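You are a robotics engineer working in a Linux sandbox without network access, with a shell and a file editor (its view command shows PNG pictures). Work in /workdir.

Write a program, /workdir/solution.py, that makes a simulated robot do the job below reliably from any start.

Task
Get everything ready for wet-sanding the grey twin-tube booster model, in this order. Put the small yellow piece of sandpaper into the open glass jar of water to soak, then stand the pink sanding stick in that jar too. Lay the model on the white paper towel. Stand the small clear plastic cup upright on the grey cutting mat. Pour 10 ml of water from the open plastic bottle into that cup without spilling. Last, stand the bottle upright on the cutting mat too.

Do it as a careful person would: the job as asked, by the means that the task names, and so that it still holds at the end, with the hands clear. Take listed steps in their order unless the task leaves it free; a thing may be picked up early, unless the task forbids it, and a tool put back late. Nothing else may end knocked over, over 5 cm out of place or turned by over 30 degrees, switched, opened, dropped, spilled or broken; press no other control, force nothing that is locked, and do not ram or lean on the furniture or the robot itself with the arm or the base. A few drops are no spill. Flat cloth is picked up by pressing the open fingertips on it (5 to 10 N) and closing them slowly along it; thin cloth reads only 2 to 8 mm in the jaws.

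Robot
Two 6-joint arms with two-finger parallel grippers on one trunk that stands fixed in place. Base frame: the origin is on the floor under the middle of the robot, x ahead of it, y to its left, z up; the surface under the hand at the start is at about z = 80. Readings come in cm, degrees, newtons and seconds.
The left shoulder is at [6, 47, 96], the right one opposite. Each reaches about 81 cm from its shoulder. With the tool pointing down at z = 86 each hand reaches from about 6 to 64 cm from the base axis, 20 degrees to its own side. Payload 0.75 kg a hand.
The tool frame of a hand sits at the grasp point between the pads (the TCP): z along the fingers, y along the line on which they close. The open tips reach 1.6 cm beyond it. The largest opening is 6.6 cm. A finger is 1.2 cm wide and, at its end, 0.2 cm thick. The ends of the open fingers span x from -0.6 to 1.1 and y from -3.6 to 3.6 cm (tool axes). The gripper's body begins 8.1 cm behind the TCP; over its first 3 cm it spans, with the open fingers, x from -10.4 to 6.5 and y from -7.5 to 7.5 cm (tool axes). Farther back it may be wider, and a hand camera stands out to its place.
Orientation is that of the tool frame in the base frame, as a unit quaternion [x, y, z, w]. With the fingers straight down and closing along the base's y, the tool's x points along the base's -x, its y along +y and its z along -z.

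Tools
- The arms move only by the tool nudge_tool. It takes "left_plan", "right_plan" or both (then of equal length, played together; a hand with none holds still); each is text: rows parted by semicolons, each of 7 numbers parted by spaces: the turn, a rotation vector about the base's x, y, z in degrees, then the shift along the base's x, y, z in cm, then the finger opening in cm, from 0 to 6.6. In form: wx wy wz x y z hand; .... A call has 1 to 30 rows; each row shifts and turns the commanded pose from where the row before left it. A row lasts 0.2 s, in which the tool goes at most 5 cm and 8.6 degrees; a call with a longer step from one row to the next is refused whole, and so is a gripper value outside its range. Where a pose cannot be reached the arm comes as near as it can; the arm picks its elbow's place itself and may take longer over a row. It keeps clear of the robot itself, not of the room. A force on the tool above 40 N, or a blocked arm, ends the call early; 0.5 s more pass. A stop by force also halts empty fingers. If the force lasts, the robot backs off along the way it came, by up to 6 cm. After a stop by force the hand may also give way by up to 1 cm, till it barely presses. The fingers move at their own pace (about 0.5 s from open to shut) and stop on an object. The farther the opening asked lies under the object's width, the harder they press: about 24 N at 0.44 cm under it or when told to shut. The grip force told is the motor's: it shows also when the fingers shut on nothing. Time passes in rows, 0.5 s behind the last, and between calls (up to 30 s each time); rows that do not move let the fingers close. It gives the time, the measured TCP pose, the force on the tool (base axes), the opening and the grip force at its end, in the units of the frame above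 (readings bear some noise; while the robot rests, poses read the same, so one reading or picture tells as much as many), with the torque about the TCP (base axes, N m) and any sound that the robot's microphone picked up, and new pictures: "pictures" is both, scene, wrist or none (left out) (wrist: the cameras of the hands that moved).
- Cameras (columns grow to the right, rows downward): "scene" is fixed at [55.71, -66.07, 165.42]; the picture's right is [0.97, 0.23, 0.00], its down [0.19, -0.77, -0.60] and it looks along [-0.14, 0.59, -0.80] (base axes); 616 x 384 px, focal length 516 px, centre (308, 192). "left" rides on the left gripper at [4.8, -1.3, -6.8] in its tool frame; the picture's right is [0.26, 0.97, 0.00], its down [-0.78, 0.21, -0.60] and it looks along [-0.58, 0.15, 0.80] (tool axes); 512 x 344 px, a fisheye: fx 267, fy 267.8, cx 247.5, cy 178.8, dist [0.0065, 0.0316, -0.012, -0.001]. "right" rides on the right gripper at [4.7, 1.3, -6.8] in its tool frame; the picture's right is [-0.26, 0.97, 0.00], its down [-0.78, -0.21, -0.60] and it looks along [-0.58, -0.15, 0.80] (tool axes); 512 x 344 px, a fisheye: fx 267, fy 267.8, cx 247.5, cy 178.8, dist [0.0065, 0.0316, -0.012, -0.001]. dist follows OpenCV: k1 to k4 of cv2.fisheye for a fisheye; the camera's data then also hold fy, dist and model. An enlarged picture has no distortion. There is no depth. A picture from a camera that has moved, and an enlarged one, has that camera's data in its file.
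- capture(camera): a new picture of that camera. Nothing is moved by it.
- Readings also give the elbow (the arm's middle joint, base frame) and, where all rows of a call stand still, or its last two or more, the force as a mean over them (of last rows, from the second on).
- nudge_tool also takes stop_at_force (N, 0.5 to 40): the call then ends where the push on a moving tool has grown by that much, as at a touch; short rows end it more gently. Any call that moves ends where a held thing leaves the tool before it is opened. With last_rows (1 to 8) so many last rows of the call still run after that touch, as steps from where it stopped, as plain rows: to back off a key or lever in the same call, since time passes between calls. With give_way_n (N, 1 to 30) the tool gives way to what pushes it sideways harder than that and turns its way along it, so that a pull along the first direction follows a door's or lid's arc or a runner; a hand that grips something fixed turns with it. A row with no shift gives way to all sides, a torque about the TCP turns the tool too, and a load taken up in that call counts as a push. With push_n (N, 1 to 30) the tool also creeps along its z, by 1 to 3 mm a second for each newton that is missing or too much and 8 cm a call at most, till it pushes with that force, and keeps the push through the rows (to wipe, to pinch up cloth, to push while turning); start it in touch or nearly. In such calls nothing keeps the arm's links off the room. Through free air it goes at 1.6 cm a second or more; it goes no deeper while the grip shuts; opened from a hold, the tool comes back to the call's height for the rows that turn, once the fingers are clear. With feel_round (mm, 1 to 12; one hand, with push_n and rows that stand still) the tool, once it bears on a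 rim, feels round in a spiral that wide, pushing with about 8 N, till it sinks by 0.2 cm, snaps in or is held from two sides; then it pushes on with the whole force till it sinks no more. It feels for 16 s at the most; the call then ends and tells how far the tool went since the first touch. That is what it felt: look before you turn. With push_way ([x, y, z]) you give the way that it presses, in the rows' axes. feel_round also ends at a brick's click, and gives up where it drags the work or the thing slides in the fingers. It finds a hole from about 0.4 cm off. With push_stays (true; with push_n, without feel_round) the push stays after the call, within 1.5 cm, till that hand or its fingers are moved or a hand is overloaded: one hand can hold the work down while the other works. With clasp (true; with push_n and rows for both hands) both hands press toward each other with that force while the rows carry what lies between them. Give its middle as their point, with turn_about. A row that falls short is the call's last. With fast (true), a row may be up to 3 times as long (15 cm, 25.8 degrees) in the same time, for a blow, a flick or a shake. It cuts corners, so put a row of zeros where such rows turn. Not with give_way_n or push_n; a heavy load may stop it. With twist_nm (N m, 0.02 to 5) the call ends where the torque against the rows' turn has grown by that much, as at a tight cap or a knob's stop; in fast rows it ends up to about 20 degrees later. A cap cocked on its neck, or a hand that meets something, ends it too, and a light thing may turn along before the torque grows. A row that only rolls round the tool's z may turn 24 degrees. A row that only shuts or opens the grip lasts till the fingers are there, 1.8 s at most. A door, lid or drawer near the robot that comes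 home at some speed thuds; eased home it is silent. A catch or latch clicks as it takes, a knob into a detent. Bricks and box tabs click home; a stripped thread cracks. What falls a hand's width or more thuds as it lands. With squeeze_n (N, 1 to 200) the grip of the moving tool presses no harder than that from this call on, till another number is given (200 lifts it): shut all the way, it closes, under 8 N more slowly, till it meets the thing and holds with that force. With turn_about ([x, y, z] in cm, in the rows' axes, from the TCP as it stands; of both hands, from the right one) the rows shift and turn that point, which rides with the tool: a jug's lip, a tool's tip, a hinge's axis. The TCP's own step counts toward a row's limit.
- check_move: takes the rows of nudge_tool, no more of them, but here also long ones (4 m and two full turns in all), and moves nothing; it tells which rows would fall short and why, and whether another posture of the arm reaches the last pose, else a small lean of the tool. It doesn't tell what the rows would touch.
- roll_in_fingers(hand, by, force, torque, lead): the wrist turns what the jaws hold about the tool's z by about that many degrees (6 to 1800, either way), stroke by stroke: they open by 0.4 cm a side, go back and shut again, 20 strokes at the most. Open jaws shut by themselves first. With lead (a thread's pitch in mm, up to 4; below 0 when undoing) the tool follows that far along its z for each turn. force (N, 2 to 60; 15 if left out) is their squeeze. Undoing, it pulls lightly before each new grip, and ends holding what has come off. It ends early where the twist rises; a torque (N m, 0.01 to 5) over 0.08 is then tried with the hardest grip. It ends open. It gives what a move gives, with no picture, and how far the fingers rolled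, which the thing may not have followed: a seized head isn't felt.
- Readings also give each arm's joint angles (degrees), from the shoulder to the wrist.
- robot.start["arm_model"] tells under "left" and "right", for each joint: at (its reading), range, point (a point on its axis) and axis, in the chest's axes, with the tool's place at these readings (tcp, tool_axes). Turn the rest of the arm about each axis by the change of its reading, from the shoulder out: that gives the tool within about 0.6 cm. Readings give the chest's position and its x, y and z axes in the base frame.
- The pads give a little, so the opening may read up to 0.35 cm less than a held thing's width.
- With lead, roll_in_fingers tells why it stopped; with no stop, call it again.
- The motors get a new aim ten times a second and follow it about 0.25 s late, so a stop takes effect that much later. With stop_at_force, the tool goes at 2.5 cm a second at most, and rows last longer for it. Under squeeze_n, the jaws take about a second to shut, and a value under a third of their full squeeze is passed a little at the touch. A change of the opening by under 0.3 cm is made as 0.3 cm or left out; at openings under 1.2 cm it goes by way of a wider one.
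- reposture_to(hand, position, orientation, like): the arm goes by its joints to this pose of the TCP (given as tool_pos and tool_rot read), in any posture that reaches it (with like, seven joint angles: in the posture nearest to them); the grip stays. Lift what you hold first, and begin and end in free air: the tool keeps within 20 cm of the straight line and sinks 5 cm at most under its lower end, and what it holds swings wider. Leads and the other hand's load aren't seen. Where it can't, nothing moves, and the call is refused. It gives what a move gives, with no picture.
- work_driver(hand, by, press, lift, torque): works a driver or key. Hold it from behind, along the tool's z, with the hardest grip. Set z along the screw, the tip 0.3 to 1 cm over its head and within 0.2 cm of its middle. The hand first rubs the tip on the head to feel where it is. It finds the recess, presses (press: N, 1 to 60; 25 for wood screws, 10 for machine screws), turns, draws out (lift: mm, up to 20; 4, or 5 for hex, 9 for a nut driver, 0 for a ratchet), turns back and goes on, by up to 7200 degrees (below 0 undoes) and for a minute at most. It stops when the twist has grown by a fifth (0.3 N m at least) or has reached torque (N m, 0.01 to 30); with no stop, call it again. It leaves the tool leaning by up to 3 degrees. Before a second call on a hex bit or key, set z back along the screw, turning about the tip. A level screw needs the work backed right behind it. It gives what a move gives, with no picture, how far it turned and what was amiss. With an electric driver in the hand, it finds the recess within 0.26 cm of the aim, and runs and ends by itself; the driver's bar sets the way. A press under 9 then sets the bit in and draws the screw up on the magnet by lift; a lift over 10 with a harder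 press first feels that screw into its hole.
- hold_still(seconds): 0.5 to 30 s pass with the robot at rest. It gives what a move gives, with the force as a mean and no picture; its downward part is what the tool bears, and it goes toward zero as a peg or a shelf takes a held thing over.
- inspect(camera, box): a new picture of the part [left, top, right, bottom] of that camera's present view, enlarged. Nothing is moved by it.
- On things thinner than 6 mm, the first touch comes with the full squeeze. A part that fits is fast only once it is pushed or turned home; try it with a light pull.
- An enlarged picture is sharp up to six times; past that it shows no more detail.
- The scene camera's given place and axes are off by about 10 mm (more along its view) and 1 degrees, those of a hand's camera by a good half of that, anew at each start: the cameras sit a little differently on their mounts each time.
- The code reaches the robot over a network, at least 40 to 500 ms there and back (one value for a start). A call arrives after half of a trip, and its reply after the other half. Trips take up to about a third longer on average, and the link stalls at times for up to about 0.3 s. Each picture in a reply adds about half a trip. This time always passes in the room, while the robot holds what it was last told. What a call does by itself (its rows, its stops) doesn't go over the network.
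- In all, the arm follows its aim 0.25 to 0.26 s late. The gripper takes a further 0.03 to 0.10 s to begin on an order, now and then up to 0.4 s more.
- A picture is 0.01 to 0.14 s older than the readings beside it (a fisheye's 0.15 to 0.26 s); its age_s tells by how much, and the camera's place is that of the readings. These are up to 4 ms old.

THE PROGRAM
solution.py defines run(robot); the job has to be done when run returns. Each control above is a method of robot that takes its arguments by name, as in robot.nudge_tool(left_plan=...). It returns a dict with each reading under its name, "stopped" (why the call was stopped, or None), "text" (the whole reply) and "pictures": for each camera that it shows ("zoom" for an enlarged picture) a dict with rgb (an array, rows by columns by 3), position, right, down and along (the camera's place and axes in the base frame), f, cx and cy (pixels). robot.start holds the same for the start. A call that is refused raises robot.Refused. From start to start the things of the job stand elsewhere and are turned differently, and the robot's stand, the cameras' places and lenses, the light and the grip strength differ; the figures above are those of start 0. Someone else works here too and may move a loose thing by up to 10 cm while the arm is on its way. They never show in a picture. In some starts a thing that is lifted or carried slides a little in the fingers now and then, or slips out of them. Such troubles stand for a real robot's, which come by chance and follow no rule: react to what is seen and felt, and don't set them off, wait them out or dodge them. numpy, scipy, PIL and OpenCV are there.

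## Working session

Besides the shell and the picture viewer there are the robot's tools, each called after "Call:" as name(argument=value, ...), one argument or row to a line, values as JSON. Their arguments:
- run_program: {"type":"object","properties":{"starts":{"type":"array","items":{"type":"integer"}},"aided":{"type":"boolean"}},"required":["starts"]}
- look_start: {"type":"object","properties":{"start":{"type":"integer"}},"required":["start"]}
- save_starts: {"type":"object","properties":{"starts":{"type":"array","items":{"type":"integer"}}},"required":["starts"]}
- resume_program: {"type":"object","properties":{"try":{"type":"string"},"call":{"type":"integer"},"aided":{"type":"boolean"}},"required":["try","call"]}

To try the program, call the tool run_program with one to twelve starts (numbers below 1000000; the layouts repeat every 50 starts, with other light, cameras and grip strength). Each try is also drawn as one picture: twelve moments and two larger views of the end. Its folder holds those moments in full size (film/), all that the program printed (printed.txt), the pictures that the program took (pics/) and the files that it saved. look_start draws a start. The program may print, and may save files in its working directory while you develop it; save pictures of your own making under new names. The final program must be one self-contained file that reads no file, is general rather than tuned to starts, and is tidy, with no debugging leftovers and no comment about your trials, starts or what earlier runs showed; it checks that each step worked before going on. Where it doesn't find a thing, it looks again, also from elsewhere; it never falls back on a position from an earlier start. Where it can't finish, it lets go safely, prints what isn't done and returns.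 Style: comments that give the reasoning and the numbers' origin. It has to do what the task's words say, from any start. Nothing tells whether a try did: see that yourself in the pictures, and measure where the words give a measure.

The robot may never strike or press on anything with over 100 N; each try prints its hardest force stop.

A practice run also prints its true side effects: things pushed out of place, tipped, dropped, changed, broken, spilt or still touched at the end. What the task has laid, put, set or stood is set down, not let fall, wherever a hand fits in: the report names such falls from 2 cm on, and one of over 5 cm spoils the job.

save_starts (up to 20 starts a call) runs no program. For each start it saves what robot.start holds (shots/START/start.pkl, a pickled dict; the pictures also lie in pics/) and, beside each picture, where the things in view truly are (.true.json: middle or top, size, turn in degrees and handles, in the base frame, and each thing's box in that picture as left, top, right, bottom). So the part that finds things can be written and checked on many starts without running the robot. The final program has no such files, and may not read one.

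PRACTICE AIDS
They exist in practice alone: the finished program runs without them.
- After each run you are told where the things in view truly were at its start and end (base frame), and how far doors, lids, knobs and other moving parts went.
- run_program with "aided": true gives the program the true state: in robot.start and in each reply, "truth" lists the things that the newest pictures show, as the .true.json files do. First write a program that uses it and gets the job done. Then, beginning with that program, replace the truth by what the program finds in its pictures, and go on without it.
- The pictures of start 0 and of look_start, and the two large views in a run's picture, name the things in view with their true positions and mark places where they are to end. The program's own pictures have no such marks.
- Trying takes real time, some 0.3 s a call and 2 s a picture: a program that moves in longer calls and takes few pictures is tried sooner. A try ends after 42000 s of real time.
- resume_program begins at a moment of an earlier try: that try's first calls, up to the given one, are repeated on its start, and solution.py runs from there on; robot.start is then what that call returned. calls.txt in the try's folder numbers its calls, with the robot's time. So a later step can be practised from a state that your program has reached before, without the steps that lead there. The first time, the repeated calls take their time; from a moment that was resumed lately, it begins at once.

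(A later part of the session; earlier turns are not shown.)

```bash
cd /workdir; cat src/e_things.py
```

```text
# ---------------------------------------------------------------- the things

@dataclass
class Thing:
    """A box, or a round thing with that profile (heights, radii). Its frame is at the middle of its foot."""
    name: str
    size: tuple
    profile: tuple = None
    outline: list = None
    sure: float = 0.45  # the evidence for its outline from which on it counts as seen
    pose: Pose = None

    def at(self, pose):
        return replace(self, pose=pose)

    @property
    def height(self):
        return self.size[2]

    @property
    def middle(self):
        return self.pose.p + self.pose.R[:, 2] * self.height / 2

    @property
    def turning(self):
        """The turn that moves its outline by about a centimetre; 0 if it is round."""
        return 0 if self.profile else np.degrees(2.4 / self.size[0])

    def distance(self, points):
        half = np.array(self.size) / 2
        local = np.abs((points - self.middle) @ self.pose.R)
        beyond = (np.stack([norm(local[..., :2]), local[..., 2]], -1) - half[1:]) if self.profile else local - half
        return norm(np.maximum(beyond, 0)) + np.minimum(beyond.max(-1), 0)

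    @property
    def points(self):
        """Points all over it, in the frame that its pose is given in."""
        length, width, height = self.size
        if self.profile:
            heights = np.linspace(0, height, int(height / 2) + 2)
            local = np.vstack([np.zeros(3)] + [circle(np.interp(z, *self.profile), z, 10) for z in heights])
        else:
            local = box_points([(-length / 2, length / 2), (-width / 2, width / 2), (0, height)])
        return self.pose.place(local)

    def strayed(self, other):
        """How far its farthest point lies from where the other sighting has it."""
        return norm(self.points - other.points).max()


# All sizes were measured on the things themselves. The colour changes that count as clear are about a third
# of those that they show against the bench.
JAR_MOUTH = 2.5     # inner radius
JAR_FLOOR = 0.45    # thickness
JAR_WATER = 3.9
TUBE_RADIUS = 1.5
TUBE_OFFSET = 2.22  # from the model's middle line to either tube's axis
TUBE_HEIGHT = 1.6   # of the axes; one end rests on its wider skirt
RING = np.array([0, 0, 15.2])  # middle of the blue ring that the cap left on the bottle's neck
LIP = np.array([1.3, 0, 16.3])  # where water leaves a bottle that is tilted toward its x
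LABEL_TOP = 9.8
CUP_INSIDE = ((0, 3.8), (1.44, 2.15))  # heights and inner radii
BOTTLE_INSIDE = ((0, 10.5, 14.5, 16.3), (3.0, 3.0, 1.27, 1.27))

PAPER = Thing("sandpaper", (4.8, 3.3, 0.5), None, box_outline(4.8, 3.3, 0.15, YELLOW / 0.35), 0.55)
FOLDED_PAPER = Thing(PAPER.name, (4.8, 1.2, 1.5), None, box_outline(4.8, 1.9, 0.4, YELLOW / 0.35), 0.4)
STICK = Thing("sanding stick", (14.0, 1.9, 0.8), None, box_outline(14.0, 1.9, 0.4, PINK / 0.1, thickness=0.8), 0.5)
TOWEL = Thing("paper towel", (28.0, 15.5, 0.3), None, box_outline(28.0, 15.5, 0.1, LIGHT / 0.025), 0.45)
# Seen somewhat from the side, as it always is, a tube looks a little wider than it is. The gap is in shadow.
MODEL = Thing("model", (22.2, 7.5, 3.3), None, [
    side_edges(9.5, TUBE_OFFSET + 1.04 * TUBE_RADIUS, TUBE_HEIGHT, 10, LIGHT / 0.12, "any"),
    side_edges(9.5, TUBE_OFFSET - 1.04 * TUBE_RADIUS, TUBE_HEIGHT, 10, -LIGHT / 0.25, weight=1.5),
    end_edges(TUBE_OFFSET, 11.3, TUBE_HEIGHT, 2, LIGHT / 0.2, "any", 0.3)], 0.48)
JAR = Thing("jar", (6.0, 6.0, 7.4), ((0, 6.1, 6.6, 7.4), (3.0, 3.0, 2.75, 2.75)),
            water_outline(2.8, JAR_WATER) + [ring_edge(2.62, 7.35, TINT / 0.015, "line", 0.6, 0.3)], 0.5)
# The cup has some water in it already, and its wall shows as a dark line inside the rim.
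CUP = Thing("cup", (4.6, 4.6, 3.8), ((0, 3.8), (1.6, 2.3)),
            water_outline(1.68, 1.3) + [ring_edge(2.1, 3.77, -LIGHT / 0.12, "line", 1.2, 0.15)], 0.45)
BOTTLE = Thing("bottle", (6.2, 6.2, 16.3), ((0, 10.5, 14.5, 16.3), (3.1, 3.1, 1.4, 1.4)),
               [ring_edge(1.5, RING[2], -YELLOW / 0.25, "line", width=0.4)], 0.5)
ARM_BASE = Thing("arm base", (20.0, 20.0, 20.0), ((0, 20), (10, 10)))
STAND = Thing("robot's stand", (60.0, 120.0, 3.4), pose=flat_pose(-10.7, 0, TABLE))  # it is higher than the bench


def paper_in_water(view, jar):
    """The points in the jar's water at which the picture shows sandpaper, and the share of all its yellow
    that lies there.
    """
    yellow, light = channel(view, YELLOW, 1.5), channel(view, LIGHT, 1.5)
    mask = (yellow > np.median(yellow) + 0.4) & (light < np.median(light) + 0.1) & (light > np.log(FINGER_GREY))
    water = np.zeros(mask.shape, np.uint8)
    column = view.pixel(jar.pose.place(np.vstack([circle(3.0, 0), circle(3.0, JAR_WATER + 0.5)])))
    cv2.fillConvexPoly(water, cv2.convexHull(column.round().astype(np.int32)), 1)
    grid = jar.pose.p + 1.5 * UP + plane_grid(2.8, 2.8, 0.2)
    spots = grid[(view.sample(mask.astype(np.float32), grid) > 0.5) & (jar.distance(grid) < -0.2)]
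    return spots, (mask & (water > 0)).sum() / max(mask.sum(), 1)


# ---------------------------------------------------------------- water levels

def tint_steps(view, inside, outside, sigma):
    """From -1 to 1: how much more like water the picture is at the first points than at the second."""
    tint = channel(view, TINT / 0.03, sigma * view.focal[0] / norm(inside.mean((0, 1)) - view.pose.p))
    shown = view.inside(view.pixel(inside)) & view.inside(view.pixel(outside))
    return soften(view.sample(tint, inside) - view.sample(tint, outside)) * shown


def cup_content(view, cup):
    """Millilitres in the cup, from the far half of the water's edge, and how clearly that shows."""
    levels = np.arange(0.6, 3.5, 0.02)
    outward = heading(azimuth(cup.pose.p - view.pose.p) + np.arange(-70, 71, 4))
    edge = cup.pose.p + np.interp(levels, *CUP_INSIDE)[:, None, None] * outward + levels[:, None, None] * UP
    score = tint_steps(view, edge - 0.09 * outward, edge + 0.09 * outward, 0.05).mean(1)
    level = levels[score.argmax()]
    bottom, top = np.interp([0, level], *CUP_INSIDE)
    return np.pi * level * (bottom ** 2 + bottom * top + top ** 2) / 3, score.max()


def bottle_interior():
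    cells = combinations(*[np.arange(-2.9, 3, 0.2)] * 2, np.arange(0.3, BOTTLE.height, 0.2)).T
    return cells[norm(cells[:, :2]) < np.interp(cells[:, 2], *BOTTLE_INSIDE)] - LIP


BOTTLE_CELLS = bottle_interior()
BRIM_TILTS = np.arange(30, 101)
BRIM_CELLS = np.array([(BOTTLE_CELLS @ spin(1, tilt)[2] < 0).sum() for tilt in BRIM_TILTS])


def tilt_to_brim(view, bottle):
    """Degrees that a tilted bottle lacks before its water reaches the lip, from the waterline in its
    shoulder, and how clearly that line shows.
    """
    tilt, toward = np.degrees(np.arccos(bottle.R[2, 2])), azimuth(bottle.R[:, 2])
    pose, up = Pose(bottle.p, spin(2, toward) @ spin(1, tilt)), spin(1, tilt)[2]
    # For each depth of the surface under the lip: where it meets the wall, at each angle round the bottle.
    depths, around = np.arange(0.1, 7, 0.04), heading(np.arange(-72, 73, 6))
    along = np.arange(LABEL_TOP + 0.3, RING[2] - 0.8, 0.02)
    wall = around[:, None] * np.interp(along, *BOTTLE_INSIDE)[:, None] + along[:, None] * UP
    index = np.array([np.searchsorted((line - LIP) @ up, -depths) for line in wall]).T
    crossed = (index > 0) & (index < len(along))
    edge = pose.place(wall[np.arange(len(around)), np.minimum(index, len(along) - 1)])
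    outward = unit(np.cross(np.gradient(edge, axis=1), UP))
    outward *= np.sign(outward[:, len(around) // 2] @ pose.R[:, 2])[:, None, None]
    score = (tint_steps(view, edge - 0.2 * outward, edge + 0.2 * outward, 0.1) * crossed).sum(1) / (crossed.sum(1) + 5)
    cells = (BOTTLE_CELLS @ up < -depths[score.argmax()]).sum()
    return np.interp(-cells, -BRIM_CELLS, BRIM_TILTS) - tilt, score.max()


def millilitres_per_degree(tilt):
    """How much more leaves a brimming bottle for each further degree."""
    return np.interp(tilt, BRIM_TILTS, -np.convolve(np.gradient(BRIM_CELLS), np.ones(5) / 5, "same")) * 0.2 ** 3
```

```bash
cd /workdir; cat src/f_bench.py src/g_plan.py
```

```text
# ---------------------------------------------------------------- robot and bench together

# Looks at the mat that between them tell all joint offsets apart (picked for the least variance):
# waist turn from the mat's direction, reach, the fingers' azimuth from the arm's, their lean, roll.
CALIBRATION_LOOKS = [(-12, 48, 40, 20, 100), (12, 58, 40, 40, 100), (12, 58, 0, 40, 60),
                     (12, 38, -40, 40, -100), (0, 58, -40, 40, -150), (-12, 58, 40, 40, -20)]
BENCH, SCENE = "bench", "scene"
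CLUTTER = 1.4       # the small tools that lie about are no higher than this
IMPOSSIBLE = -8     # worths below this mark what cannot be done
HIGH = TABLE + 25  # at this tool height the whole hand clears the 16 cm bottle, even uncalibrated


def best_option(comfort, cost):
    """Index and worth of the best option."""
    worth = np.where(comfort > 0, comfort - cost, IMPOSSIBLE - 1)
    return worth.argmax(), worth.max()


class Bench:
    def __init__(self, robot):
        self.robot = robot
        self.left, self.right = self.arms = Arm(robot, "left"), Arm(robot, "right")
        self.scene = View.of(robot.start["pictures"]["scene"])
        self.things = {}  # by name, where each was last seen or set down
        self.mat = find_mat([View.of(picture) for picture in robot.start["pictures"].values()])

    def other(self, arm):
        return self.right if arm is self.left else self.left

    def parked(self, arm):
        """A posture high up at the arm's own side, out of everything's way, its camera on the work area."""
        return arm.solve(Pose(np.array([18, 33 * arm.outward, HIGH + 11]), leaning(-56 * arm.outward, 30)))

    # -- calibration

    def calibrate(self):
        """Find the joint offsets, the cameras' true poses and the mat's, from pictures of the mat."""
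        for arm in self.arms:
            arm.reposture(arm.solve(self.raised(arm, arm.pose, HIGH + 3)))
            arm.follow([arm.q, self.parked(arm)], pace=1.3)
        looks = []
        for arm in self.arms:
            inward, to_mat = -arm.outward, azimuth(self.mat.p - arm.shoulder)
            for waist, reach, aside, lean, roll in CALIBRATION_LOOKS:
                toward = to_mat + inward * waist
                pose = Pose(at_height(arm.shoulder, HIGH) + reach * heading(toward),
                            leaning(toward + inward * aside, lean, inward * roll))
                arm.follow([arm.q, arm.solve(pose)], pace=1.3)
                view = arm.picture()
                looks.append([arm, arm.read_q, view, seek_mat(view, self.mat)])
            arm.follow([arm.q, self.parked(arm)], pace=1.3)
        # What the first fit tells helps to make out the mat in the pictures that were left.
        for _ in range(2):
            self.fit_arms([look for look in looks if look[3].good])
            for look in looks:
                if not look[3].good:
                    look[3] = seek_mat(look[0].true_view(look[2], look[1]), self.mat)
        error = self.fit_arms([look for look in looks if look[3].good])
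        counts = [sum(look[0] is arm and look[3].good for look in looks) for arm in self.arms]
        print(f"calibrated on {counts[0]} + {counts[1]} pictures, to {error:.2f} px")
        if min(counts) < 4 or error > 1.5:
            raise Trouble("the pictures of the mat were not good enough to calibrate the arms")
        self.fit_scene_camera()

    def fit_arms(self, looks):
        start = np.r_[self.mat.p[:2], MAT_TOP, azimuth(self.mat.R[:, 0])]
        # Spreads as given: a few degrees a joint, half a degree and half a cm at a camera's mount.
        spread = np.r_[[2.5] * 6, [0.55] * 6, [2.5] * 6, [0.55] * 6, 5, 5, 0.1, 5]

        def misfit(x):
            from_base, parts = flat_pose(*start + x[24:]).inverse(), [x / spread]
            for arm, read_q, view, sight in looks:
                own = x[:12] if arm is self.left else x[12:24]
                parts.append(sight.misfit(from_base @ arm.correction(read_q, own[:6]) @ view.pose
                                          @ small_pose(own[6:])) / 2)
            return np.concatenate(parts)

        fit = least_squares(misfit, np.zeros(28))
        self.left.offsets, self.left.mount, self.right.offsets, self.right.mount = fit.x[:24].reshape(4, 6)
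        self.mat = flat_pose(*start + fit.x[24:])
        return 2 * np.sqrt(np.sum(fit.fun[28:] ** 2) / max(len(fit.fun) - 28, 1))

    def fit_scene_camera(self):
        """Its given pose is 1 cm and 1 degree off. If it does not see the mat well, it is done without."""
        picture = self.robot.capture(camera="scene")["pictures"]["scene"]
        rough = seek_mat(View.of(picture), self.mat)
        if not rough.good:
            self.scene = None
            return
        self.scene = replace(self.scene, pose=self.mat @ rough.view.pose)
        sights = [sight_mat(half, self.mat, (0.3, 0.15)) for side in (-1, 1)
                  for half in self.close_ups(self.mat.p + side * 11 * self.mat.R[:, 1], 15, [SCENE])]
        fit = least_squares(lambda x: np.concatenate([s.misfit(rough.view.pose @ small_pose(x))
                                                      for s in sights + [rough]]), np.zeros(6))
        self.scene = replace(self.scene, pose=self.mat @ rough.view.pose @ small_pose(fit.x))

    # -- pictures

    def close_ups(self, point, radius, cameras):
        """Enlarged pictures of a ball round a point, from those of these cameras that have it in view."""
        views = []
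        for camera in cameras:
            whole = self.scene if camera is SCENE else replace(camera.lens, pose=camera.pose @ camera.camera)
            if whole is None or not whole.inside(whole.pixel(point), -15):
                continue
            sight = unit(point - whole.pose.p)
            across = unit(np.cross(whole.pose.R.T[:2], sight))
            pixels, size = whole.pixel(point + radius * np.vstack([across, -across])), whole.rgb.shape[1::-1]
            low, high = np.clip(pixels.min(0), 0, size), np.clip(pixels.max(0), 0, size)
            if (high - low).min() >= 16:
                reply = self.robot.inspect(camera="scene" if camera is SCENE else camera.side,
                                           box=[int(v) for v in (*low, *high)])
                view = View.of(reply["pictures"]["zoom"])
                views.append(replace(view, pose=whole.pose) if camera is SCENE else camera.true_view(view))
        return views

    def viewpoint(self, arm, points, slant, preference=None, obstacles=None):
        """A posture from which the arm's camera sees these points from above, aimed at the first.

        The line of sight is to lie about that far from the vertical. preference(bearing) gives the cost of each
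        azimuth of the camera from there; obstacles are further points to keep clear of.
        """
        way, lean, roll, ahead, distance = combinations(range(0, 360, 15), range(0, 61, 10), range(0, 360, 20),
                                                        (18, 32, 46), (22, 27, 33))
        axes = leaning(way, lean, roll)
        sight = (axes @ spin(1, -ahead))[..., 2]  # the camera looks toward the tool's -x
        poses = Pose(points[0] - distance[:, None] * sight - axes @ arm.camera.p, axes)
        postures = arm.solve(poses)
        cost = (np.abs(np.degrees(np.arccos(-sight[:, 2])) - slant) / 25 + (distance - 22) / 40
                + 3 * (1 - arm.sees(poses, points)) + np.abs(postures - arm.q).max(1) / 400
                + (preference(azimuth(-sight)) if preference else 0))
        some = np.argsort(np.where(arm.ease(postures) > 3, cost, np.inf))[:1500]
        comfort = self.comfort(arm, [(poses[some], WIDE_OPEN, None, ())])
        if obstacles is not None:
            free = comfort > 0
            gaps = cKDTree(obstacles).query(arm.outline(postures[some[free]]), distance_upper_bound=6)[0].min(1)
            comfort[free] = np.minimum(comfort[free], (gaps - 2.5) / 3)
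        k, worth = best_option(comfort, cost[some])
        if worth < IMPOSSIBLE:
            raise Trouble(f"the {arm.side} camera cannot get a view from above")
        return postures[some[k]]

    # -- keeping clear

    def room(self, arm, q, opening, load=None, handled=()):
        """Least distance from the arm and its load (points in the tool frame) to the bench and all on it.

        Fingers and load may touch what is named as handled.
        """
        tool = arm.tool(q)
        front, back = tool.place(finger_points(opening)), arm.body(q)
        if load is not None:
            front = np.concatenate([front, tool.place(load)], -2)
        both = np.concatenate([front, back], -2)
        gaps = [(back if BENCH in handled else both)[..., 2].min(-1) - TABLE - CLUTTER + 1]
        gaps += [thing.distance(back if name in handled else both).min(-1) for name, thing in self.things.items()]
        gaps += [part.distance(both).min(-1) for part in (STAND, ARM_BASE.at(flat_pose(*arm.shoulder[:2], TABLE)))]
        return np.min(gaps, 0)

    def comfort(self, arm, stages):
        """For stacks of tool poses that are to follow each other: 1 where all have room and reach to spare,
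        0 or less where one touches or cannot be reached. A stage is (poses, opening, load, handled).
        """
        postures = [arm.solve(stage[0]) for stage in stages]
        score = np.min([arm.ease(q) for q in postures], 0) / 10
        score[(np.abs(np.diff(postures, axis=0)) > 70).any((0, 2))] = -1  # a joint would have to go right round
        for q, (_, opening, load, handled) in zip(postures, stages):
            for some in np.array_split(np.flatnonzero(score > 0), 1 + len(score) // 500):
                room = self.room(arm, q[some], opening, load, handled)
                score[some] = np.minimum(score[some], (room - 0.2) / 1.8)
        return np.minimum(score, 1)

    def raised(self, arm, pose, height):
        """The pose lifted to a height, and drawn toward the shoulder as far as the reach asks."""
        if height <= pose.p[2]:
            return pose
        inward = unit(at_height(arm.shoulder - pose.p, 0))
        for draw in range(0, 30, 2):
            lifted = Pose(at_height(pose.p, height) + draw * inward, pose.R)
            if arm.ease(arm.solve(lifted)) > min(2, arm.ease(arm.solve(pose)) - 1):
                break
        return lifted

    def route(self, arm, start, goal, lowest, upright=False):
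        """The lowest way up, across and down (as joint angles) that keeps a margin to everything."""
        ends = [arm.tool(start), arm.tool(goal)]
        best, other = (-np.inf, None), cKDTree(self.other(arm).outline(self.other(arm).q))
        for height in np.arange(max(lowest, min(end.p[2] for end in ends)), HIGH + 20, 3):
            up, over = (self.raised(arm, end, height) for end in ends)
            rise, descent = arm.solve(ends[0].toward(up, 1.5)), arm.solve(over.toward(ends[1], 1.5))
            across = arm.solve(up.toward(over, 1.5)) if upright else np.linspace(rise[-1], descent[0], 30)
            path = np.vstack([rise, across, descent])
            ease = arm.ease(path)
            if ease.min() < min(0, ease[0], ease[-1]) - 3 or np.abs(np.diff(path, axis=0)).max() > 20:
                continue
            # The arm cuts corners by a centimetre or two; near the ends it goes slowly and needs less.
            room = np.minimum(self.room(arm, path, arm.opening, arm.held and arm.held.points),
                              other.query(arm.outline(path), distance_upper_bound=6)[0].min(1) - 1.5)
            gone = np.r_[0, np.cumsum(norm(np.diff(arm.tool(path).p, axis=0)))]
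            margin = np.minimum(np.minimum(room[0] + 0.12 * gone, room[-1] + 0.12 * (gone[-1] - gone)) - 0.4, 2.5)
            spare = (room - margin).min()
            if spare >= 0:
                return path
            best = max(best, (spare, path) if room.min() > 0.3 else best, key=lambda item: item[0])
        return best[1]

    def travel(self, arm, goal, lowest=HIGH - 3, upright=False, pace=1.2):
        path = self.route(arm, arm.q, arm.solve(goal) if isinstance(goal, Pose) else goal, lowest, upright)
        if path is None:
            raise Trouble(f"the {arm.side} arm has no free way")
        arm.follow(path, pace)

    def park(self, arm):
        if np.abs(arm.q - self.parked(arm)).max() > 5:
            self.travel(arm, self.parked(arm), pace=1.4)

    def park_both(self):
        for arm in self.arms:
            self.park(arm)


# ---------------------------------------------------------------- planning

LOOK_BACK = 10.0  # from this far before a grasp the hand camera sees the thing clear of the fingers
LIP_ABOVE = 1.4   # over the cup's rim in pouring; the bottle's ring hangs 0.4 cm lower


def tips_at(point, axes):
    """Tool poses whose lowest fingertip corner (the tips span x from 0 to 0.8) is at the point."""
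    corner = np.zeros(axes.shape[:-1]) + [0, 0, TIP]
    corner[..., 0] = np.clip(0.4 - 4 * axes[..., 2, 0], 0, 0.8)
    return Pose(point - (axes @ corner[..., None])[..., 0], axes)


@dataclass
class Grasps:
    """Ways to take a thing: tool poses in its frame, each with a cost, and how the fingers are set."""
    poses: Pose
    cost: np.ndarray
    opening: float
    width: tuple      # what the fingers may read when they hold it
    squeeze: float


def lengthwise_grasps(offsets, height):
    """Across a long thing, that far behind its middle, the fingers leaning toward the other end."""
    end, offset, lean, roll = combinations((0, 180), offsets, range(0, 41, 5), (0, 180))
    poses = tips_at(-offset[:, None] * heading(end) + height * UP, leaning(end, lean, roll))
    return poses, (40 - lean) / 60 + (max(offsets) - offset) / 8


def paper_grasps():
    # Pinched across its curl it folds lengthwise. Taken by one end, at a lean, it can enter the jar
    # end first: flat, its 5.8 cm diagonal would not pass the 5 cm mouth.
    return Grasps(*lengthwise_grasps([1.4], 0.0), 2.6, (0.06, 0.9), 24)


def stick_grasps():
    # Taken near one end at a lean, so that the hand is above the jar and not level when it stands upright.
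    return Grasps(*lengthwise_grasps([2.8, 4.6], 0.12), 3.6, (1.4, 2.15), 12)


def model_grasps():
    # Both tubes are wider than the hand, so one finger goes into the 1.4 cm gap between them;
    # with the tips 0.8 cm below the tubes' axes it is 0.6 cm thick there.
    side, end, lean, roll = combinations((-1, 1), (0, 180), range(0, 51, 10), (0, 180))
    axes = leaning(end, lean, roll)
    grip = np.outer(side, Y) * TUBE_OFFSET + UP * TUBE_HEIGHT
    return Grasps(Pose(grip - axes @ [0.4, 0, TIP - 0.8], axes), lean / 150, 3.85, (2.5, 3.4), 15)


def cup_grasps():
    # By the rim, so that it hangs level; it weighs 0.2 N with its water and is thin.
    toward, lean, roll = combinations(range(0, 360, 15), range(0, 61, 10), (0, 180))
    axes = leaning(toward, lean, roll)
    return Grasps(Pose(UP * (CUP.height - 0.3) - axes @ [0.35, 0, 0.1], axes), lean / 150, 6.4, (3.3, 4.9), 4)


def bottle_grasps():
    # From the side, low on the label and so near the water's weight, with the camera under the hand.
    toward, lean, height = combinations(range(0, 360, 10), (65, 72, 78, 84), (7.0, 8.2))
    axes = leaning(toward, lean)
    return Grasps(Pose(np.outer(height, UP) - axes @ [0.35, 0, -0.3], axes), (90 - lean) / 150 + (height - 7) / 12,
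                  WIDE_OPEN, (4.9, 6.45), 18)


def same_wrist(q, other):
    """Whether the hand can go from one posture to the other with only a turn about the vertical."""
    return (np.abs(q - other)[..., [3, 5]] < 150).all(-1)


def pouring(cup, toward, twist, tilt):
    """The bottle's pose when tilted toward an azimuth, its lip as low over the cup as its foot allows."""
    angle, tilted = np.radians(tilt), spin(2, toward) @ spin(1, tilt)
    foot = BOTTLE.height * np.cos(angle) + (BOTTLE.size[0] / 2 - LIP[0]) * np.sin(angle)
    height = np.maximum(foot + np.interp(tilt, (50, 70), (2.5, 1.7)), CUP.height + LIP_ABOVE)
    back = np.interp(tilt, (0, 40), (7.0, 0.7))  # the stream leaves the lip forward
    lip = cup.pose.p + np.multiply.outer(height, UP) - np.asarray(back)[..., None] * heading(toward)
    return Pose(lip - tilted @ LIP, tilted @ spin(2, twist))


class Planner:
    """Chooses grasps and goals. A hold is the tool's pose in the frame of the thing that it holds.

    Each goal comes with its worth: about 1 with room and reach to spare, below IMPOSSIBLE if there is none.
    """

    def __init__(self, bench):
        self.bench, self.things = bench, bench.things
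        self.paper_spots = np.zeros((0, 3))  # where the paper lies in the jar, from the jar's foot
        self.vacant = []                     # places on the bare bench from which things were taken

    def pick_comfort(self, arm, thing, grasps):
        return self.bench.comfort(arm, [((thing.pose @ grasps.poses).backed(back), grasps.opening, None,
                                         [thing.name, BENCH]) for back in (0, 3, 6, LOOK_BACK)])

    def choose(self, thing, grasps, goal):
        """Worth, arm and hold that are best both for picking up and for goal(arm, hold, posture) afterwards."""
        options = []
        for arm in self.bench.arms:
            comfort = self.pick_comfort(arm, thing, grasps)
            options += [(comfort[k] - grasps.cost[k], k, arm) for k in np.flatnonzero(comfort > 0)]
        best = (IMPOSSIBLE, None, None)
        for rank, (worth, k, arm) in enumerate(sorted(options, key=lambda option: -option[0])):
            if worth <= best[0] or (rank > 40 and best[1]):
                break
            hold = grasps.poses[k]
            worth = min(worth, goal(arm, hold, arm.solve(thing.pose @ hold))[1] - grasps.cost[k])
            if worth > best[0]:
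                best = (worth, arm, hold)
        return best

    def place_comfort(self, arm, kind, hold, goals, opening, wrist, handled=()):
        """Comfort of setting a thing down at goals, brought level from a posture, and of drawing the hand back."""
        poses, handled = goals @ hold, [kind.name, BENCH, *handled]
        load = kind.at(hold.inverse()).points
        return same_wrist(arm.solve(poses), wrist) * self.bench.comfort(arm, [
            (poses, opening, load, handled), (poses.shifted(4 * UP), opening, load, handled),
            (poses.backed(6), opening, None, handled)])

    def paper_goal(self, arm, hold, _):
        """The paper's pose that takes it deepest into the jar, end first."""
        jar, paper = self.things[JAR.name], FOLDED_PAPER.at(hold.inverse())
        toward, lean = combinations(range(0, 360, 15), range(0, 41, 5))
        # The hand leans the other way from how it took the paper, which steepens that by both leans.
        axes = leaning(toward, lean, 180 if paper.pose.p[0] < 0 else 0)
        hanging = Pose(np.zeros((len(axes), 3)), axes).place(paper.points)
        middle = (hanging.max(1) + hanging.min(1)) / 2 * [1, 1, 0] + hanging.min(1) * UP
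        drop = np.full(len(axes), 9.0)
        for height in np.arange(4, 0.2, -0.25):
            poses = Pose(jar.pose.p + (JAR_FLOOR + height) * UP - middle, axes)
            fingers = poses.place(finger_points(1.2)) - jar.pose.p
            clear = np.maximum(JAR_MOUTH - norm(fingers[..., :2]), fingers[..., 2] - JAR.height).min(1) > 0.2
            drop[clear] = height
        poses = Pose(jar.pose.p + np.outer(JAR_FLOOR + drop, UP) - middle, axes)
        comfort = self.bench.comfort(arm, [(poses.shifted(up * UP), 2.5, None, [JAR.name, PAPER.name])
                                           for up in (0, 4, 9)])
        k, worth = best_option(comfort * (drop < 9), drop / 4 + np.ptp(hanging[..., :2], axis=1).max(1) / 50)
        return poses[k] @ hold.inverse(), worth

    def stick_goal(self, arm, hold, _):
        """The stick's pose leaning in the jar, a little steeper than it comes to rest there (33 degrees)."""
        jar, lower = self.things[JAR.name], -np.sign(hold.p[0])
        toward, lean = combinations(range(0, 360, 10), (-24, 24))
        axes = spin(2, toward) @ spin(1, 90 + lean) @ spin(2, 90 - 90 * lower)
        aside = heading(toward) * np.sign(lean)[:, None]
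        foot = jar.pose.p - 1.5 * aside + (JAR_FLOOR + 0.2) * UP
        goals = Pose(foot - axes @ [lower * STICK.size[0] / 2, 0, STICK.height / 2], axes)
        poses = goals @ hold
        comfort = self.bench.comfort(arm, [(stage, 3.6, None, [STICK.name]) for stage in (
            poses, poses.backed(6), poses.shifted(1.5 * aside + 11 * UP))])
        # Its top should stay out of the way of the hands that come for the other things,
        # and its foot is better off beside the paper than on it.
        top = jar.pose.p + 5.5 * aside
        crowding = sum(np.maximum(1 - norm((top - self.things[kind.name].pose.p)[:, :2]) / 18, 0)
                       for kind in (CUP, BOTTLE, MODEL))
        on_paper = (norm((self.paper_spots + 2 * aside[:, None])[..., :2]) < 1).sum(1) / 80
        k, worth = best_option(comfort, crowding / 2 + on_paper / 2 + (1 + poses.R[:, 2, 2]) / 4)
        return goals[k], worth

    def model_goal(self, arm, hold, wrist):
        end, askew = combinations((0, 180), (-10, 0, 10))
        goals = self.things[TOWEL.name].pose @ flat_pose(0, 0, 0.1, end + askew)
        k, worth = best_option(self.place_comfort(arm, MODEL, hold, goals, 3.9, wrist, [TOWEL.name]),
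                               np.abs(askew) / 50)
        return goals[k], worth

    def mat_spots(self):
        """Places for a vessel on the mat, and what each costs: well inside its edges is best."""
        inside = combinations(np.arange(3.3, 16, 1.6), np.arange(4.8, 24, 1.6)).T
        corner = np.sign((self.bench.left.shoulder - self.bench.mat.p) @ self.bench.mat.R)[:2]
        spots = self.bench.mat.place(np.c_[(MAT_HALF - inside) * corner, np.zeros(len(inside))])
        return spots, 0.25 * (inside < (4, 6)).sum(1)

    def vessel_goal(self, kind, spots, costs, arm, hold, wrist):
        """The best of these spots, and the vessel's turn there."""
        spot, aside = combinations(range(len(spots)), range(-60, 61, 10))
        spots, costs = spots[spot.astype(int)], costs[spot.astype(int)]
        goals = Pose(spots, spin(2, azimuth(spots - arm.shoulder) + aside - azimuth(hold.R[:, 2])))
        k, worth = best_option(self.place_comfort(arm, kind, hold, goals, WIDE_OPEN, wrist), costs)
        return goals[k], worth

    def cup_goal(self):
        """The goal function for the cup. Both arms must reach it there, one to pour and one to watch."""
        spots, costs = self.mat_spots()
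        strains = []
        for arm in self.bench.arms:
            # Beyond 66 cm from the shoulder the ways to tilt the bottle run out, beyond 74 cm the views from above.
            far, other_far = (norm((spots - one.shoulder)[:, :2]) for one in (arm, self.bench.other(arm)))
            ways = (self.pick_comfort(arm, self.things[BOTTLE.name], bottle_grasps()) > 0.5).sum()
            strains.append((np.maximum(far - 66, 0) + np.maximum(other_far - 74, 0)) / 4 + far / 100
                           + 0.8 * max(1 - ways / 40, 0))
        costs = costs + np.min(strains, 0)
        best = np.argsort(costs)[:24]
        return partial(self.vessel_goal, CUP, spots[best], costs[best] - costs.min())

    def bottle_goal(self, arm, hold, wrist):
        spots, costs = self.mat_spots()
        gap = self.things[CUP.name].distance(spots)
        best = np.argsort(np.where(gap > 4.8, norm(spots - arm.shoulder) + gap, np.inf))[:12]
        return self.vessel_goal(BOTTLE, spots[best], costs[best], arm, hold, wrist)

    def relay_goal(self, thing, grasps, goal):
        """The goal function for a vessel that no hand can take to its goal at once: of the places that other
        things have left free, the best one to go on from.
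        """
        costs = []
        for spot in self.vacant:
            self.things[thing.name] = thing.at(flat_pose(*spot))
            costs.append(1 - self.choose(self.things[thing.name], grasps, goal)[0])
        self.things[thing.name] = thing
        return partial(self.vessel_goal, thing, np.array(self.vacant), np.array(costs))

    def pour_goal(self, arm, hold, wrist):
        """The way to tilt the bottle, and its twist about its own axis."""
        # Tilted mostly sideways the bottle lies on a finger and cannot swing between the pads,
        # and the hand's roll alone can dose the water.
        toward, aside = combinations(range(0, 360, 10), (-90, -75, -60, -45, 45, 60, 75, 90))
        twist, load, stages = aside - azimuth(hold.R[:, 2]), BOTTLE.at(hold.inverse()).points, []
        for tilt in (0, 20, 40, 60, 75, 85, 96):
            poses = pouring(self.things[CUP.name], toward, twist, tilt) @ hold
            stages += [(poses, WIDE_OPEN, None, [BOTTLE.name]), (poses, WIDE_OPEN, load, [BOTTLE.name, CUP.name, BENCH])]
        comfort = self.bench.comfort(arm, stages) * same_wrist(arm.solve(stages[0][0]), wrist)
        k, worth = best_option(comfort, (90 - np.abs(aside)) / 150)
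        return (toward[k], twist[k]), worth

    def pour_and_stand(self, arm, hold, wrist):
        goal, worth = self.bottle_goal(arm, hold, wrist)
        if worth > IMPOSSIBLE:
            worth = min(worth + 0.3, self.pour_goal(arm, hold, wrist)[1])
        return goal, worth if worth > -0.15 else IMPOSSIBLE - 1  # keep a little spare, as the bottle may slide
```

```bash
cd /workdir; cat src/h_look.py src/i_pour.py
```

```text
# ---------------------------------------------------------------- looking

WORK_AREA = ((21, 76), (-56, 34))  # x and y of the bench within the hands' reach
# Points to look down on; each picture covers 17 cm round one. The second sweep looks between the first one's.
SWEEPS = ([(36, 15), (38, -34), (36, -10), (58, -12)], [(50, 8), (28, 4), (28, -20), (48, -22), (56, -40)])
UNSEEN = Thing("things not yet seen", (200, 200, BOTTLE.height), pose=flat_pose(0, 0, TABLE))
DISPLACED = 12.0  # someone may move a thing by 10 cm


class Lookout:
    """Keeps bench.things in line with what the cameras show."""

    def __init__(self, bench):
        self.bench, self.things = bench, bench.things

    def floor(self, x, y):
        local = (np.stack(np.broadcast_arrays(x, y, MAT_TOP), -1) - self.bench.mat.p) @ self.bench.mat.R
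        return np.where((np.abs(local[..., :2]) < MAT_HALF).all(-1), MAT_TOP, TABLE)

    def place(self, x, y, yaw):
        return flat_pose(x, y, self.floor(x, y), yaw)

    def views(self, point, radius):
        return self.bench.close_ups(point, radius, [SCENE, *self.bench.arms])

    def from_above(self, point, radius, slant=10):
        """A close-up by the nearer hand's camera, which is brought over a point for it."""
        arm = min(self.bench.arms, key=lambda arm: norm(point - arm.shoulder))
        self.bench.park(self.bench.other(arm))
        arm.opening = WIDE_OPEN
        wanted = point + np.vstack([circle(share * radius, 0, 8) for share in (0, 0.35, 0.7)])
        self.bench.travel(arm, self.bench.viewpoint(arm, wanted, slant))
        arm.rest()
        return self.bench.close_ups(point, radius, [arm])

    def search(self, kind, views, area):
        """The thing where these views show it best in an area (x and y ranges), and the evidence for it."""
        gap = 0.7 if kind.size[0] > 20 else 0.5
        yaws = np.arange(-90, 90, 2 * gap * kind.turning) if kind.turning else np.zeros(1)
        yaws += azimuth(kind.pose.R[:, 0]) if kind.pose else 0  # its two ends look alike, so keep them as they were
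        tried = combinations(*(np.arange(low, high, 2 * gap if kind.turning else gap) for low, high in area), yaws).T
        for other in (JAR, BOTTLE):  # water in these must not be taken for the cup's, or each other's
            if other.name in self.things and other.name != kind.name:
                tried = tried[norm(tried[:, :2] - self.things[other.name].pose.p[:2]) > 4]
        best, scores = fit_outline(views, kind.outline, self.place, tried, (1, 1, kind.turning), (gap, 0.25, 0.12), 3)
        return kind.at(self.place(*best)), evidence(scores)

    def refine(self, thing, views, gaps=(0.25, 0.12)):
        """The same within a centimetre of where it is taken to be."""
        start = (*thing.pose.p[:2], azimuth(thing.pose.R[:, 0]))
        best, scores = fit_outline(views, thing.outline, self.place, start, (1, 1, thing.turning), gaps)
        return thing.at(self.place(*best)), evidence(scores)

    def track(self, kind, views, caution=0.0):
        """Bring a thing's place up to date; whether these views show it is returned."""
        thing = self.things[kind.name]
        stayed, for_stayed = self.refine(thing, views)
        moved, for_moved = self.search(thing, views, [(c - DISPLACED, c + DISPLACED) for c in thing.pose.p[:2]])
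        note("track", name=kind.name, views=views, thing=thing, stayed=(stayed, for_stayed), moved=(moved, for_moved))
        if for_moved > max(thing.sure + caution, 1.2 * for_stayed):
            print(f"the {kind.name} is {norm(moved.pose.p - thing.pose.p):.1f} cm from where it was taken to be")
            self.things[kind.name] = moved
            return True
        if for_stayed > 0.85 * thing.sure and not caution:
            self.things[kind.name] = stayed
        return for_stayed > 0.85 * thing.sure

    def glance(self, point, kind=None, arm=None):
        """Look round a point from where the cameras are, for the tall things and for this one.

        The camera of the arm that is to handle it has the last word, as it is nearest and moves with the fingers.
        """
        views = self.views(point, 17)
        for tall in (BOTTLE, JAR):
            if tall.name in self.things and not (kind and kind.name == tall.name):
                self.track(tall, views, caution=0.15)
        seen = kind is not None and self.track(kind, views)
        if kind and arm:
            thing = self.things[kind.name]
            own = self.bench.close_ups(thing.middle, norm(thing.size) / 2 + 1.5, [arm])
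            close, for_close = self.refine(thing, own, (0.25, 0.12, 0.07))
            note("own", name=kind.name, views=own, thing=thing, stayed=(close, for_close))
            if for_close > 0.85 * thing.sure:
                self.things[kind.name] = close
                return True
        return seen

    def survey(self, kinds):
        """Find things anywhere in reach. Meanwhile the hands stay above the tallest."""
        self.things[UNSEEN.name] = UNSEEN
        try:
            for sweep in SWEEPS:
                views = []
                for spot in sweep:
                    views += self.from_above(at_height(spot, TABLE + 3), 17)
                self.bench.park_both()
                for spot in sweep:
                    views += self.bench.close_ups(at_height(spot, TABLE + 3), 17, [SCENE])
                missing = []
                for kind in kinds:
                    found, sure = self.search(kind, views, WORK_AREA)
                    note("survey", name=kind.name, views=views if kind is kinds[0] else [], moved=(found, sure))
                    if sure > kind.sure:
                        self.things[kind.name] = found
                    else:
                        missing.append(kind)
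                kinds = missing
                if not missing:
                    return
        finally:
            del self.things[UNSEEN.name]
        raise Trouble("not to be seen: " + ", ".join(kind.name for kind in kinds))

    def find(self, kind):
        """Look for a thing from above where it was last, from the side, and failing that everywhere."""
        point = self.things[kind.name].middle
        for slant in (10, 35):
            views = self.from_above(point, 17, slant) + self.bench.close_ups(point, 17, [SCENE])
            if self.track(kind, views):
                return
        self.survey([kind])

    def confirm(self, kind):
        if not self.glance(self.things[kind.name].middle, kind):
            self.find(kind)

    def gauge(self, arm):
        """See how the held thing sits now: it may slide along its length and swing between the pads."""
        held, tool = arm.held, arm.pose
        length = held.pose.R[:, np.argmax(held.size)]

        def shifted(slide, swing):
            return Pose(np.zeros(3), spin(1, swing)) @ Pose(held.pose.p + np.multiply.outer(slide, length), held.pose.R)

        views = self.views((tool @ held.pose).place(held.outline[0].points).mean(0), 9 if held.profile else 13)
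        before = evidence(outline_scores(views, held.outline, tool @ shifted(np.zeros(1), np.zeros(1)), 0.12))[0]
        tried = combinations(np.arange(-4, 4.1, 0.5), np.arange(-30, 31, 3)).T
        best, scores = fit_outline(views, held.outline, lambda *numbers: tool @ shifted(*numbers), tried, (1, 7),
                                   (0.4, 0.25, 0.12), 2)
        note("gauge", name=held.name, views=views, thing=held.at(tool @ held.pose), best=best, before=before,
             moved=(held.at(tool @ shifted(*best)), evidence(scores)), scores=scores)
        if evidence(scores) > max(held.sure, 1.15 * before):
            arm.held = held.at(shifted(*best))

    def paper_in_jar(self):
        """Where the paper lies in the jar's water, from the jar's foot; None if no look from above shows it there."""
        for slant in (0, 20):
            views = self.from_above(self.things[JAR.name].middle, 7, slant)
            self.track(JAR, views)
            jar = self.things[JAR.name]
            spots, share = paper_in_water(views[0], jar)
            note("paper", views=views, thing=jar, spots=spots, share=share)
            # 25 spots are a square centimetre: about what it shows when it stands on edge.
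            if len(spots) > 25 and share > 0.75:
                return spots - jar.pose.p
        return None

    def stick_in_jar(self):
        """The stick as it leans in the jar, its foot at the wall; None if it is not seen so."""
        def place(toward, lean):
            axes = spin(2, toward) @ spin(1, 90 + lean)
            foot = self.things[JAR.name].pose.p - 2.1 * heading(toward) + (JAR_FLOOR + 0.2) * UP
            return Pose(foot - axes @ [STICK.size[0] / 2, 0, STICK.height / 2], axes)

        for slant in (None, 15, 40):
            middle = self.things[JAR.name].pose.p + 7 * UP
            views = self.views(middle, 11) if slant is None else self.from_above(middle, 11, slant)
            tried = combinations(range(0, 360, 6), range(20, 41, 4)).T
            best, scores = fit_outline(views, STICK.outline, place, tried, (9, 5), (0.4, 0.25), 2)
            note("stick", views=views, moved=(STICK.at(place(*best)), evidence(scores)), best=best, scores=scores)
            if evidence(scores) > 0.4:
                return STICK.at(place(*best))
        return None


# ---------------------------------------------------------------- pouring

DOSE = 10.0       # ml
REST_BELOW = 3.5  # between dips the bottle rests this many degrees short of pouring


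class Pour:
    """Doses water from the held bottle in short dips, while the other hand's camera reads the level in the cup.

    A reading comes over a second late, which at 2 to 3 ml a second is too late to stop a running stream by.
    """

    def __init__(self, lookout, planner, arm):
        self.lookout, self.bench, self.things = lookout, lookout.bench, lookout.things
        self.arm, self.watcher = arm, self.bench.other(arm)
        (self.toward, self.twist), worth = planner.pour_goal(arm, arm.hold, arm.q)
        if worth < IMPOSSIBLE:
            raise Trouble("there is no way to tilt the bottle over the cup")
        self.tilt, self.before, self.poured = 0.0, None, 0.0

    @property
    def cup(self):
        return self.things[CUP.name]

    def postures(self, tilts):
        return self.arm.solve(pouring(self.cup, self.toward, self.twist, tilts) @ self.arm.hold)

    def tilt_to(self, tilt, pace):
        path = self.postures(np.linspace(self.tilt, tilt, int(abs(tilt - self.tilt) / 2) + 2))
        if np.isnan(path).any():
            raise Trouble("the bottle cannot be tilted as planned")
        self.tilt = tilt
        self.arm.follow(path, pace)

    def take_places(self):
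        """The camera goes where it sees into the cup past the bottle's neck, and the bottle beside the cup."""
        shoulder = pouring(self.cup, self.toward, self.twist, np.array([70, 85])).place(circle(2.2, 12, 6))
        wanted = np.vstack([self.cup.pose.place(np.vstack([circle(0, 2, 6), circle(2.6, 3.8, 12)])), *shoulder])
        swept = np.vstack([*self.arm.outline(self.postures(np.arange(0, 97, 12))), self.arm.outline(self.arm.q)])
        self.watcher.opening = WIDE_OPEN
        self.bench.travel(self.watcher, self.bench.viewpoint(
            self.watcher, wanted, 25, lambda bearing: np.maximum(np.abs(wrap(bearing - self.toward)) - 95, 0) / 20, swept))
        self.bench.travel(self.arm, self.postures(0.0), lowest=0, upright=True, pace=0.7)

    def cup_view(self):
        """A close-up of the cup, which must not have been moved."""
        views = self.bench.close_ups(self.cup.middle, 4.5, [self.watcher])
        seen, sure = self.lookout.refine(self.cup.at(self.cup.pose), views, (0.25, 0.12, 0.07, 0.04))
        note("cup", views=views, thing=self.cup, stayed=(seen, sure), tilt=self.tilt, time=self.arm.time)
        return views[0], seen, sure

    def measure(self):
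        view, seen, sure = self.cup_view()
        content, clear = cup_content(view, self.cup)
        gain, self.poured = content - self.before - self.poured, content - self.before
        note("level", content=content, clear=clear, poured=self.poured)
        return gain

    def look_at_neck(self):
        """Learn from the blue ring where the neck truly is; the tilt at which water will come is returned, or None."""
        bottle = self.arm.load
        views = self.bench.close_ups(bottle.pose.p + 13 * bottle.pose.R[:, 2], 7, [self.watcher])
        if not views:
            return None

        def place(x, y):
            return Pose(bottle.pose.p + np.stack([x, y, 0 * x], -1), np.broadcast_to(bottle.pose.R, x.shape + (3, 3)))

        best, scores = fit_outline(views, BOTTLE.outline, place, combinations(*[np.arange(-3, 3.1, 0.4)] * 2).T,
                                   (1, 1), (0.3, 0.15))
        if scores[0] > 0.4:
            self.arm.held = bottle.at(self.arm.pose.inverse() @ bottle.pose.shifted([*best, 0]))
        lack, clear = tilt_to_brim(views[0], self.arm.load.pose)
        note("neck", views=views, thing=bottle, moved=(self.arm.load, scores[0]), best=best, lack=lack, clear=clear,
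             tilt=self.true_tilt())
        return self.true_tilt() + lack if clear > 0.35 and scores[0] > 0.4 else None

    def true_tilt(self):
        return np.degrees(np.arccos(self.arm.load.pose.R[2, 2]))

    def dip(self, tilt, seconds):
        """Dip the bottle to a tilt and back by the hand's roll alone, which has the least friction of all joints."""
        axis = np.cross(UP, heading(self.toward))
        roll = np.eye(6)[5] * (tilt - self.true_tilt()) / (self.arm.pose.R[:, 2] @ axis)
        self.arm.send(self.arm.aim + np.outer([0.5] + [1] * round(seconds / 0.2) + [0.5, 0, 0], roll))

    def find_onset(self):
        """Tilt the bottle till it is about to pour. Returns the tilt to try first and the step to go on by."""
        tilt = 45  # even a bottle that is full to its neck holds its water up to here
        while True:
            self.tilt_to(tilt, 0.6)
            onset = self.look_at_neck()
            if onset is None and tilt < 70:
                tilt += 8
            elif onset is None:
                return tilt + REST_BELOW, 2.0
            elif onset - tilt > 7:
                tilt += min(0.75 * (onset - tilt), onset - tilt - 4.5)
            else:
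                return onset, 0.7

    def run(self, amount):
        held = self.arm.held
        try:
            view, seen, sure = self.cup_view()
            self.things[CUP.name] = seen
            self.before = cup_content(view, seen)[0]
            peak, stride = self.find_onset()
            self.tilt_to(peak - REST_BELOW, 0.4)
            seconds = 1.0
            while amount - self.poured > 0.6:
                if peak > 100:
                    raise Trouble("no more water comes from the bottle")
                if peak - self.tilt > REST_BELOW + 2.5:
                    self.tilt_to(peak - REST_BELOW, 0.4)
                self.dip(peak, seconds)
                gain = self.measure()
                note("dip", peak=peak, seconds=seconds, gain=gain, poured=self.poured)
                missing, rate = amount - self.poured, max(gain / seconds, 0.01)
                if self.poured < 0.5:
                    peak += stride
                    continue
                # Each millilitre that has left raises the onset. Half a degree more adds about 1.2 ml a second.
                faster = np.clip((min(missing, 2) - rate) / 2.4, 0, 0.5)
                peak += gain / millilitres_per_degree(peak) + faster
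                seconds = np.clip((0.7 if missing > 3 else 0.9) * missing / (rate + 2.4 * faster), 0.2, 2.4)
                seconds = round(seconds / 0.2) * 0.2
        finally:
            self.tilt_to(0, 0.8)
            self.arm.held = held
```

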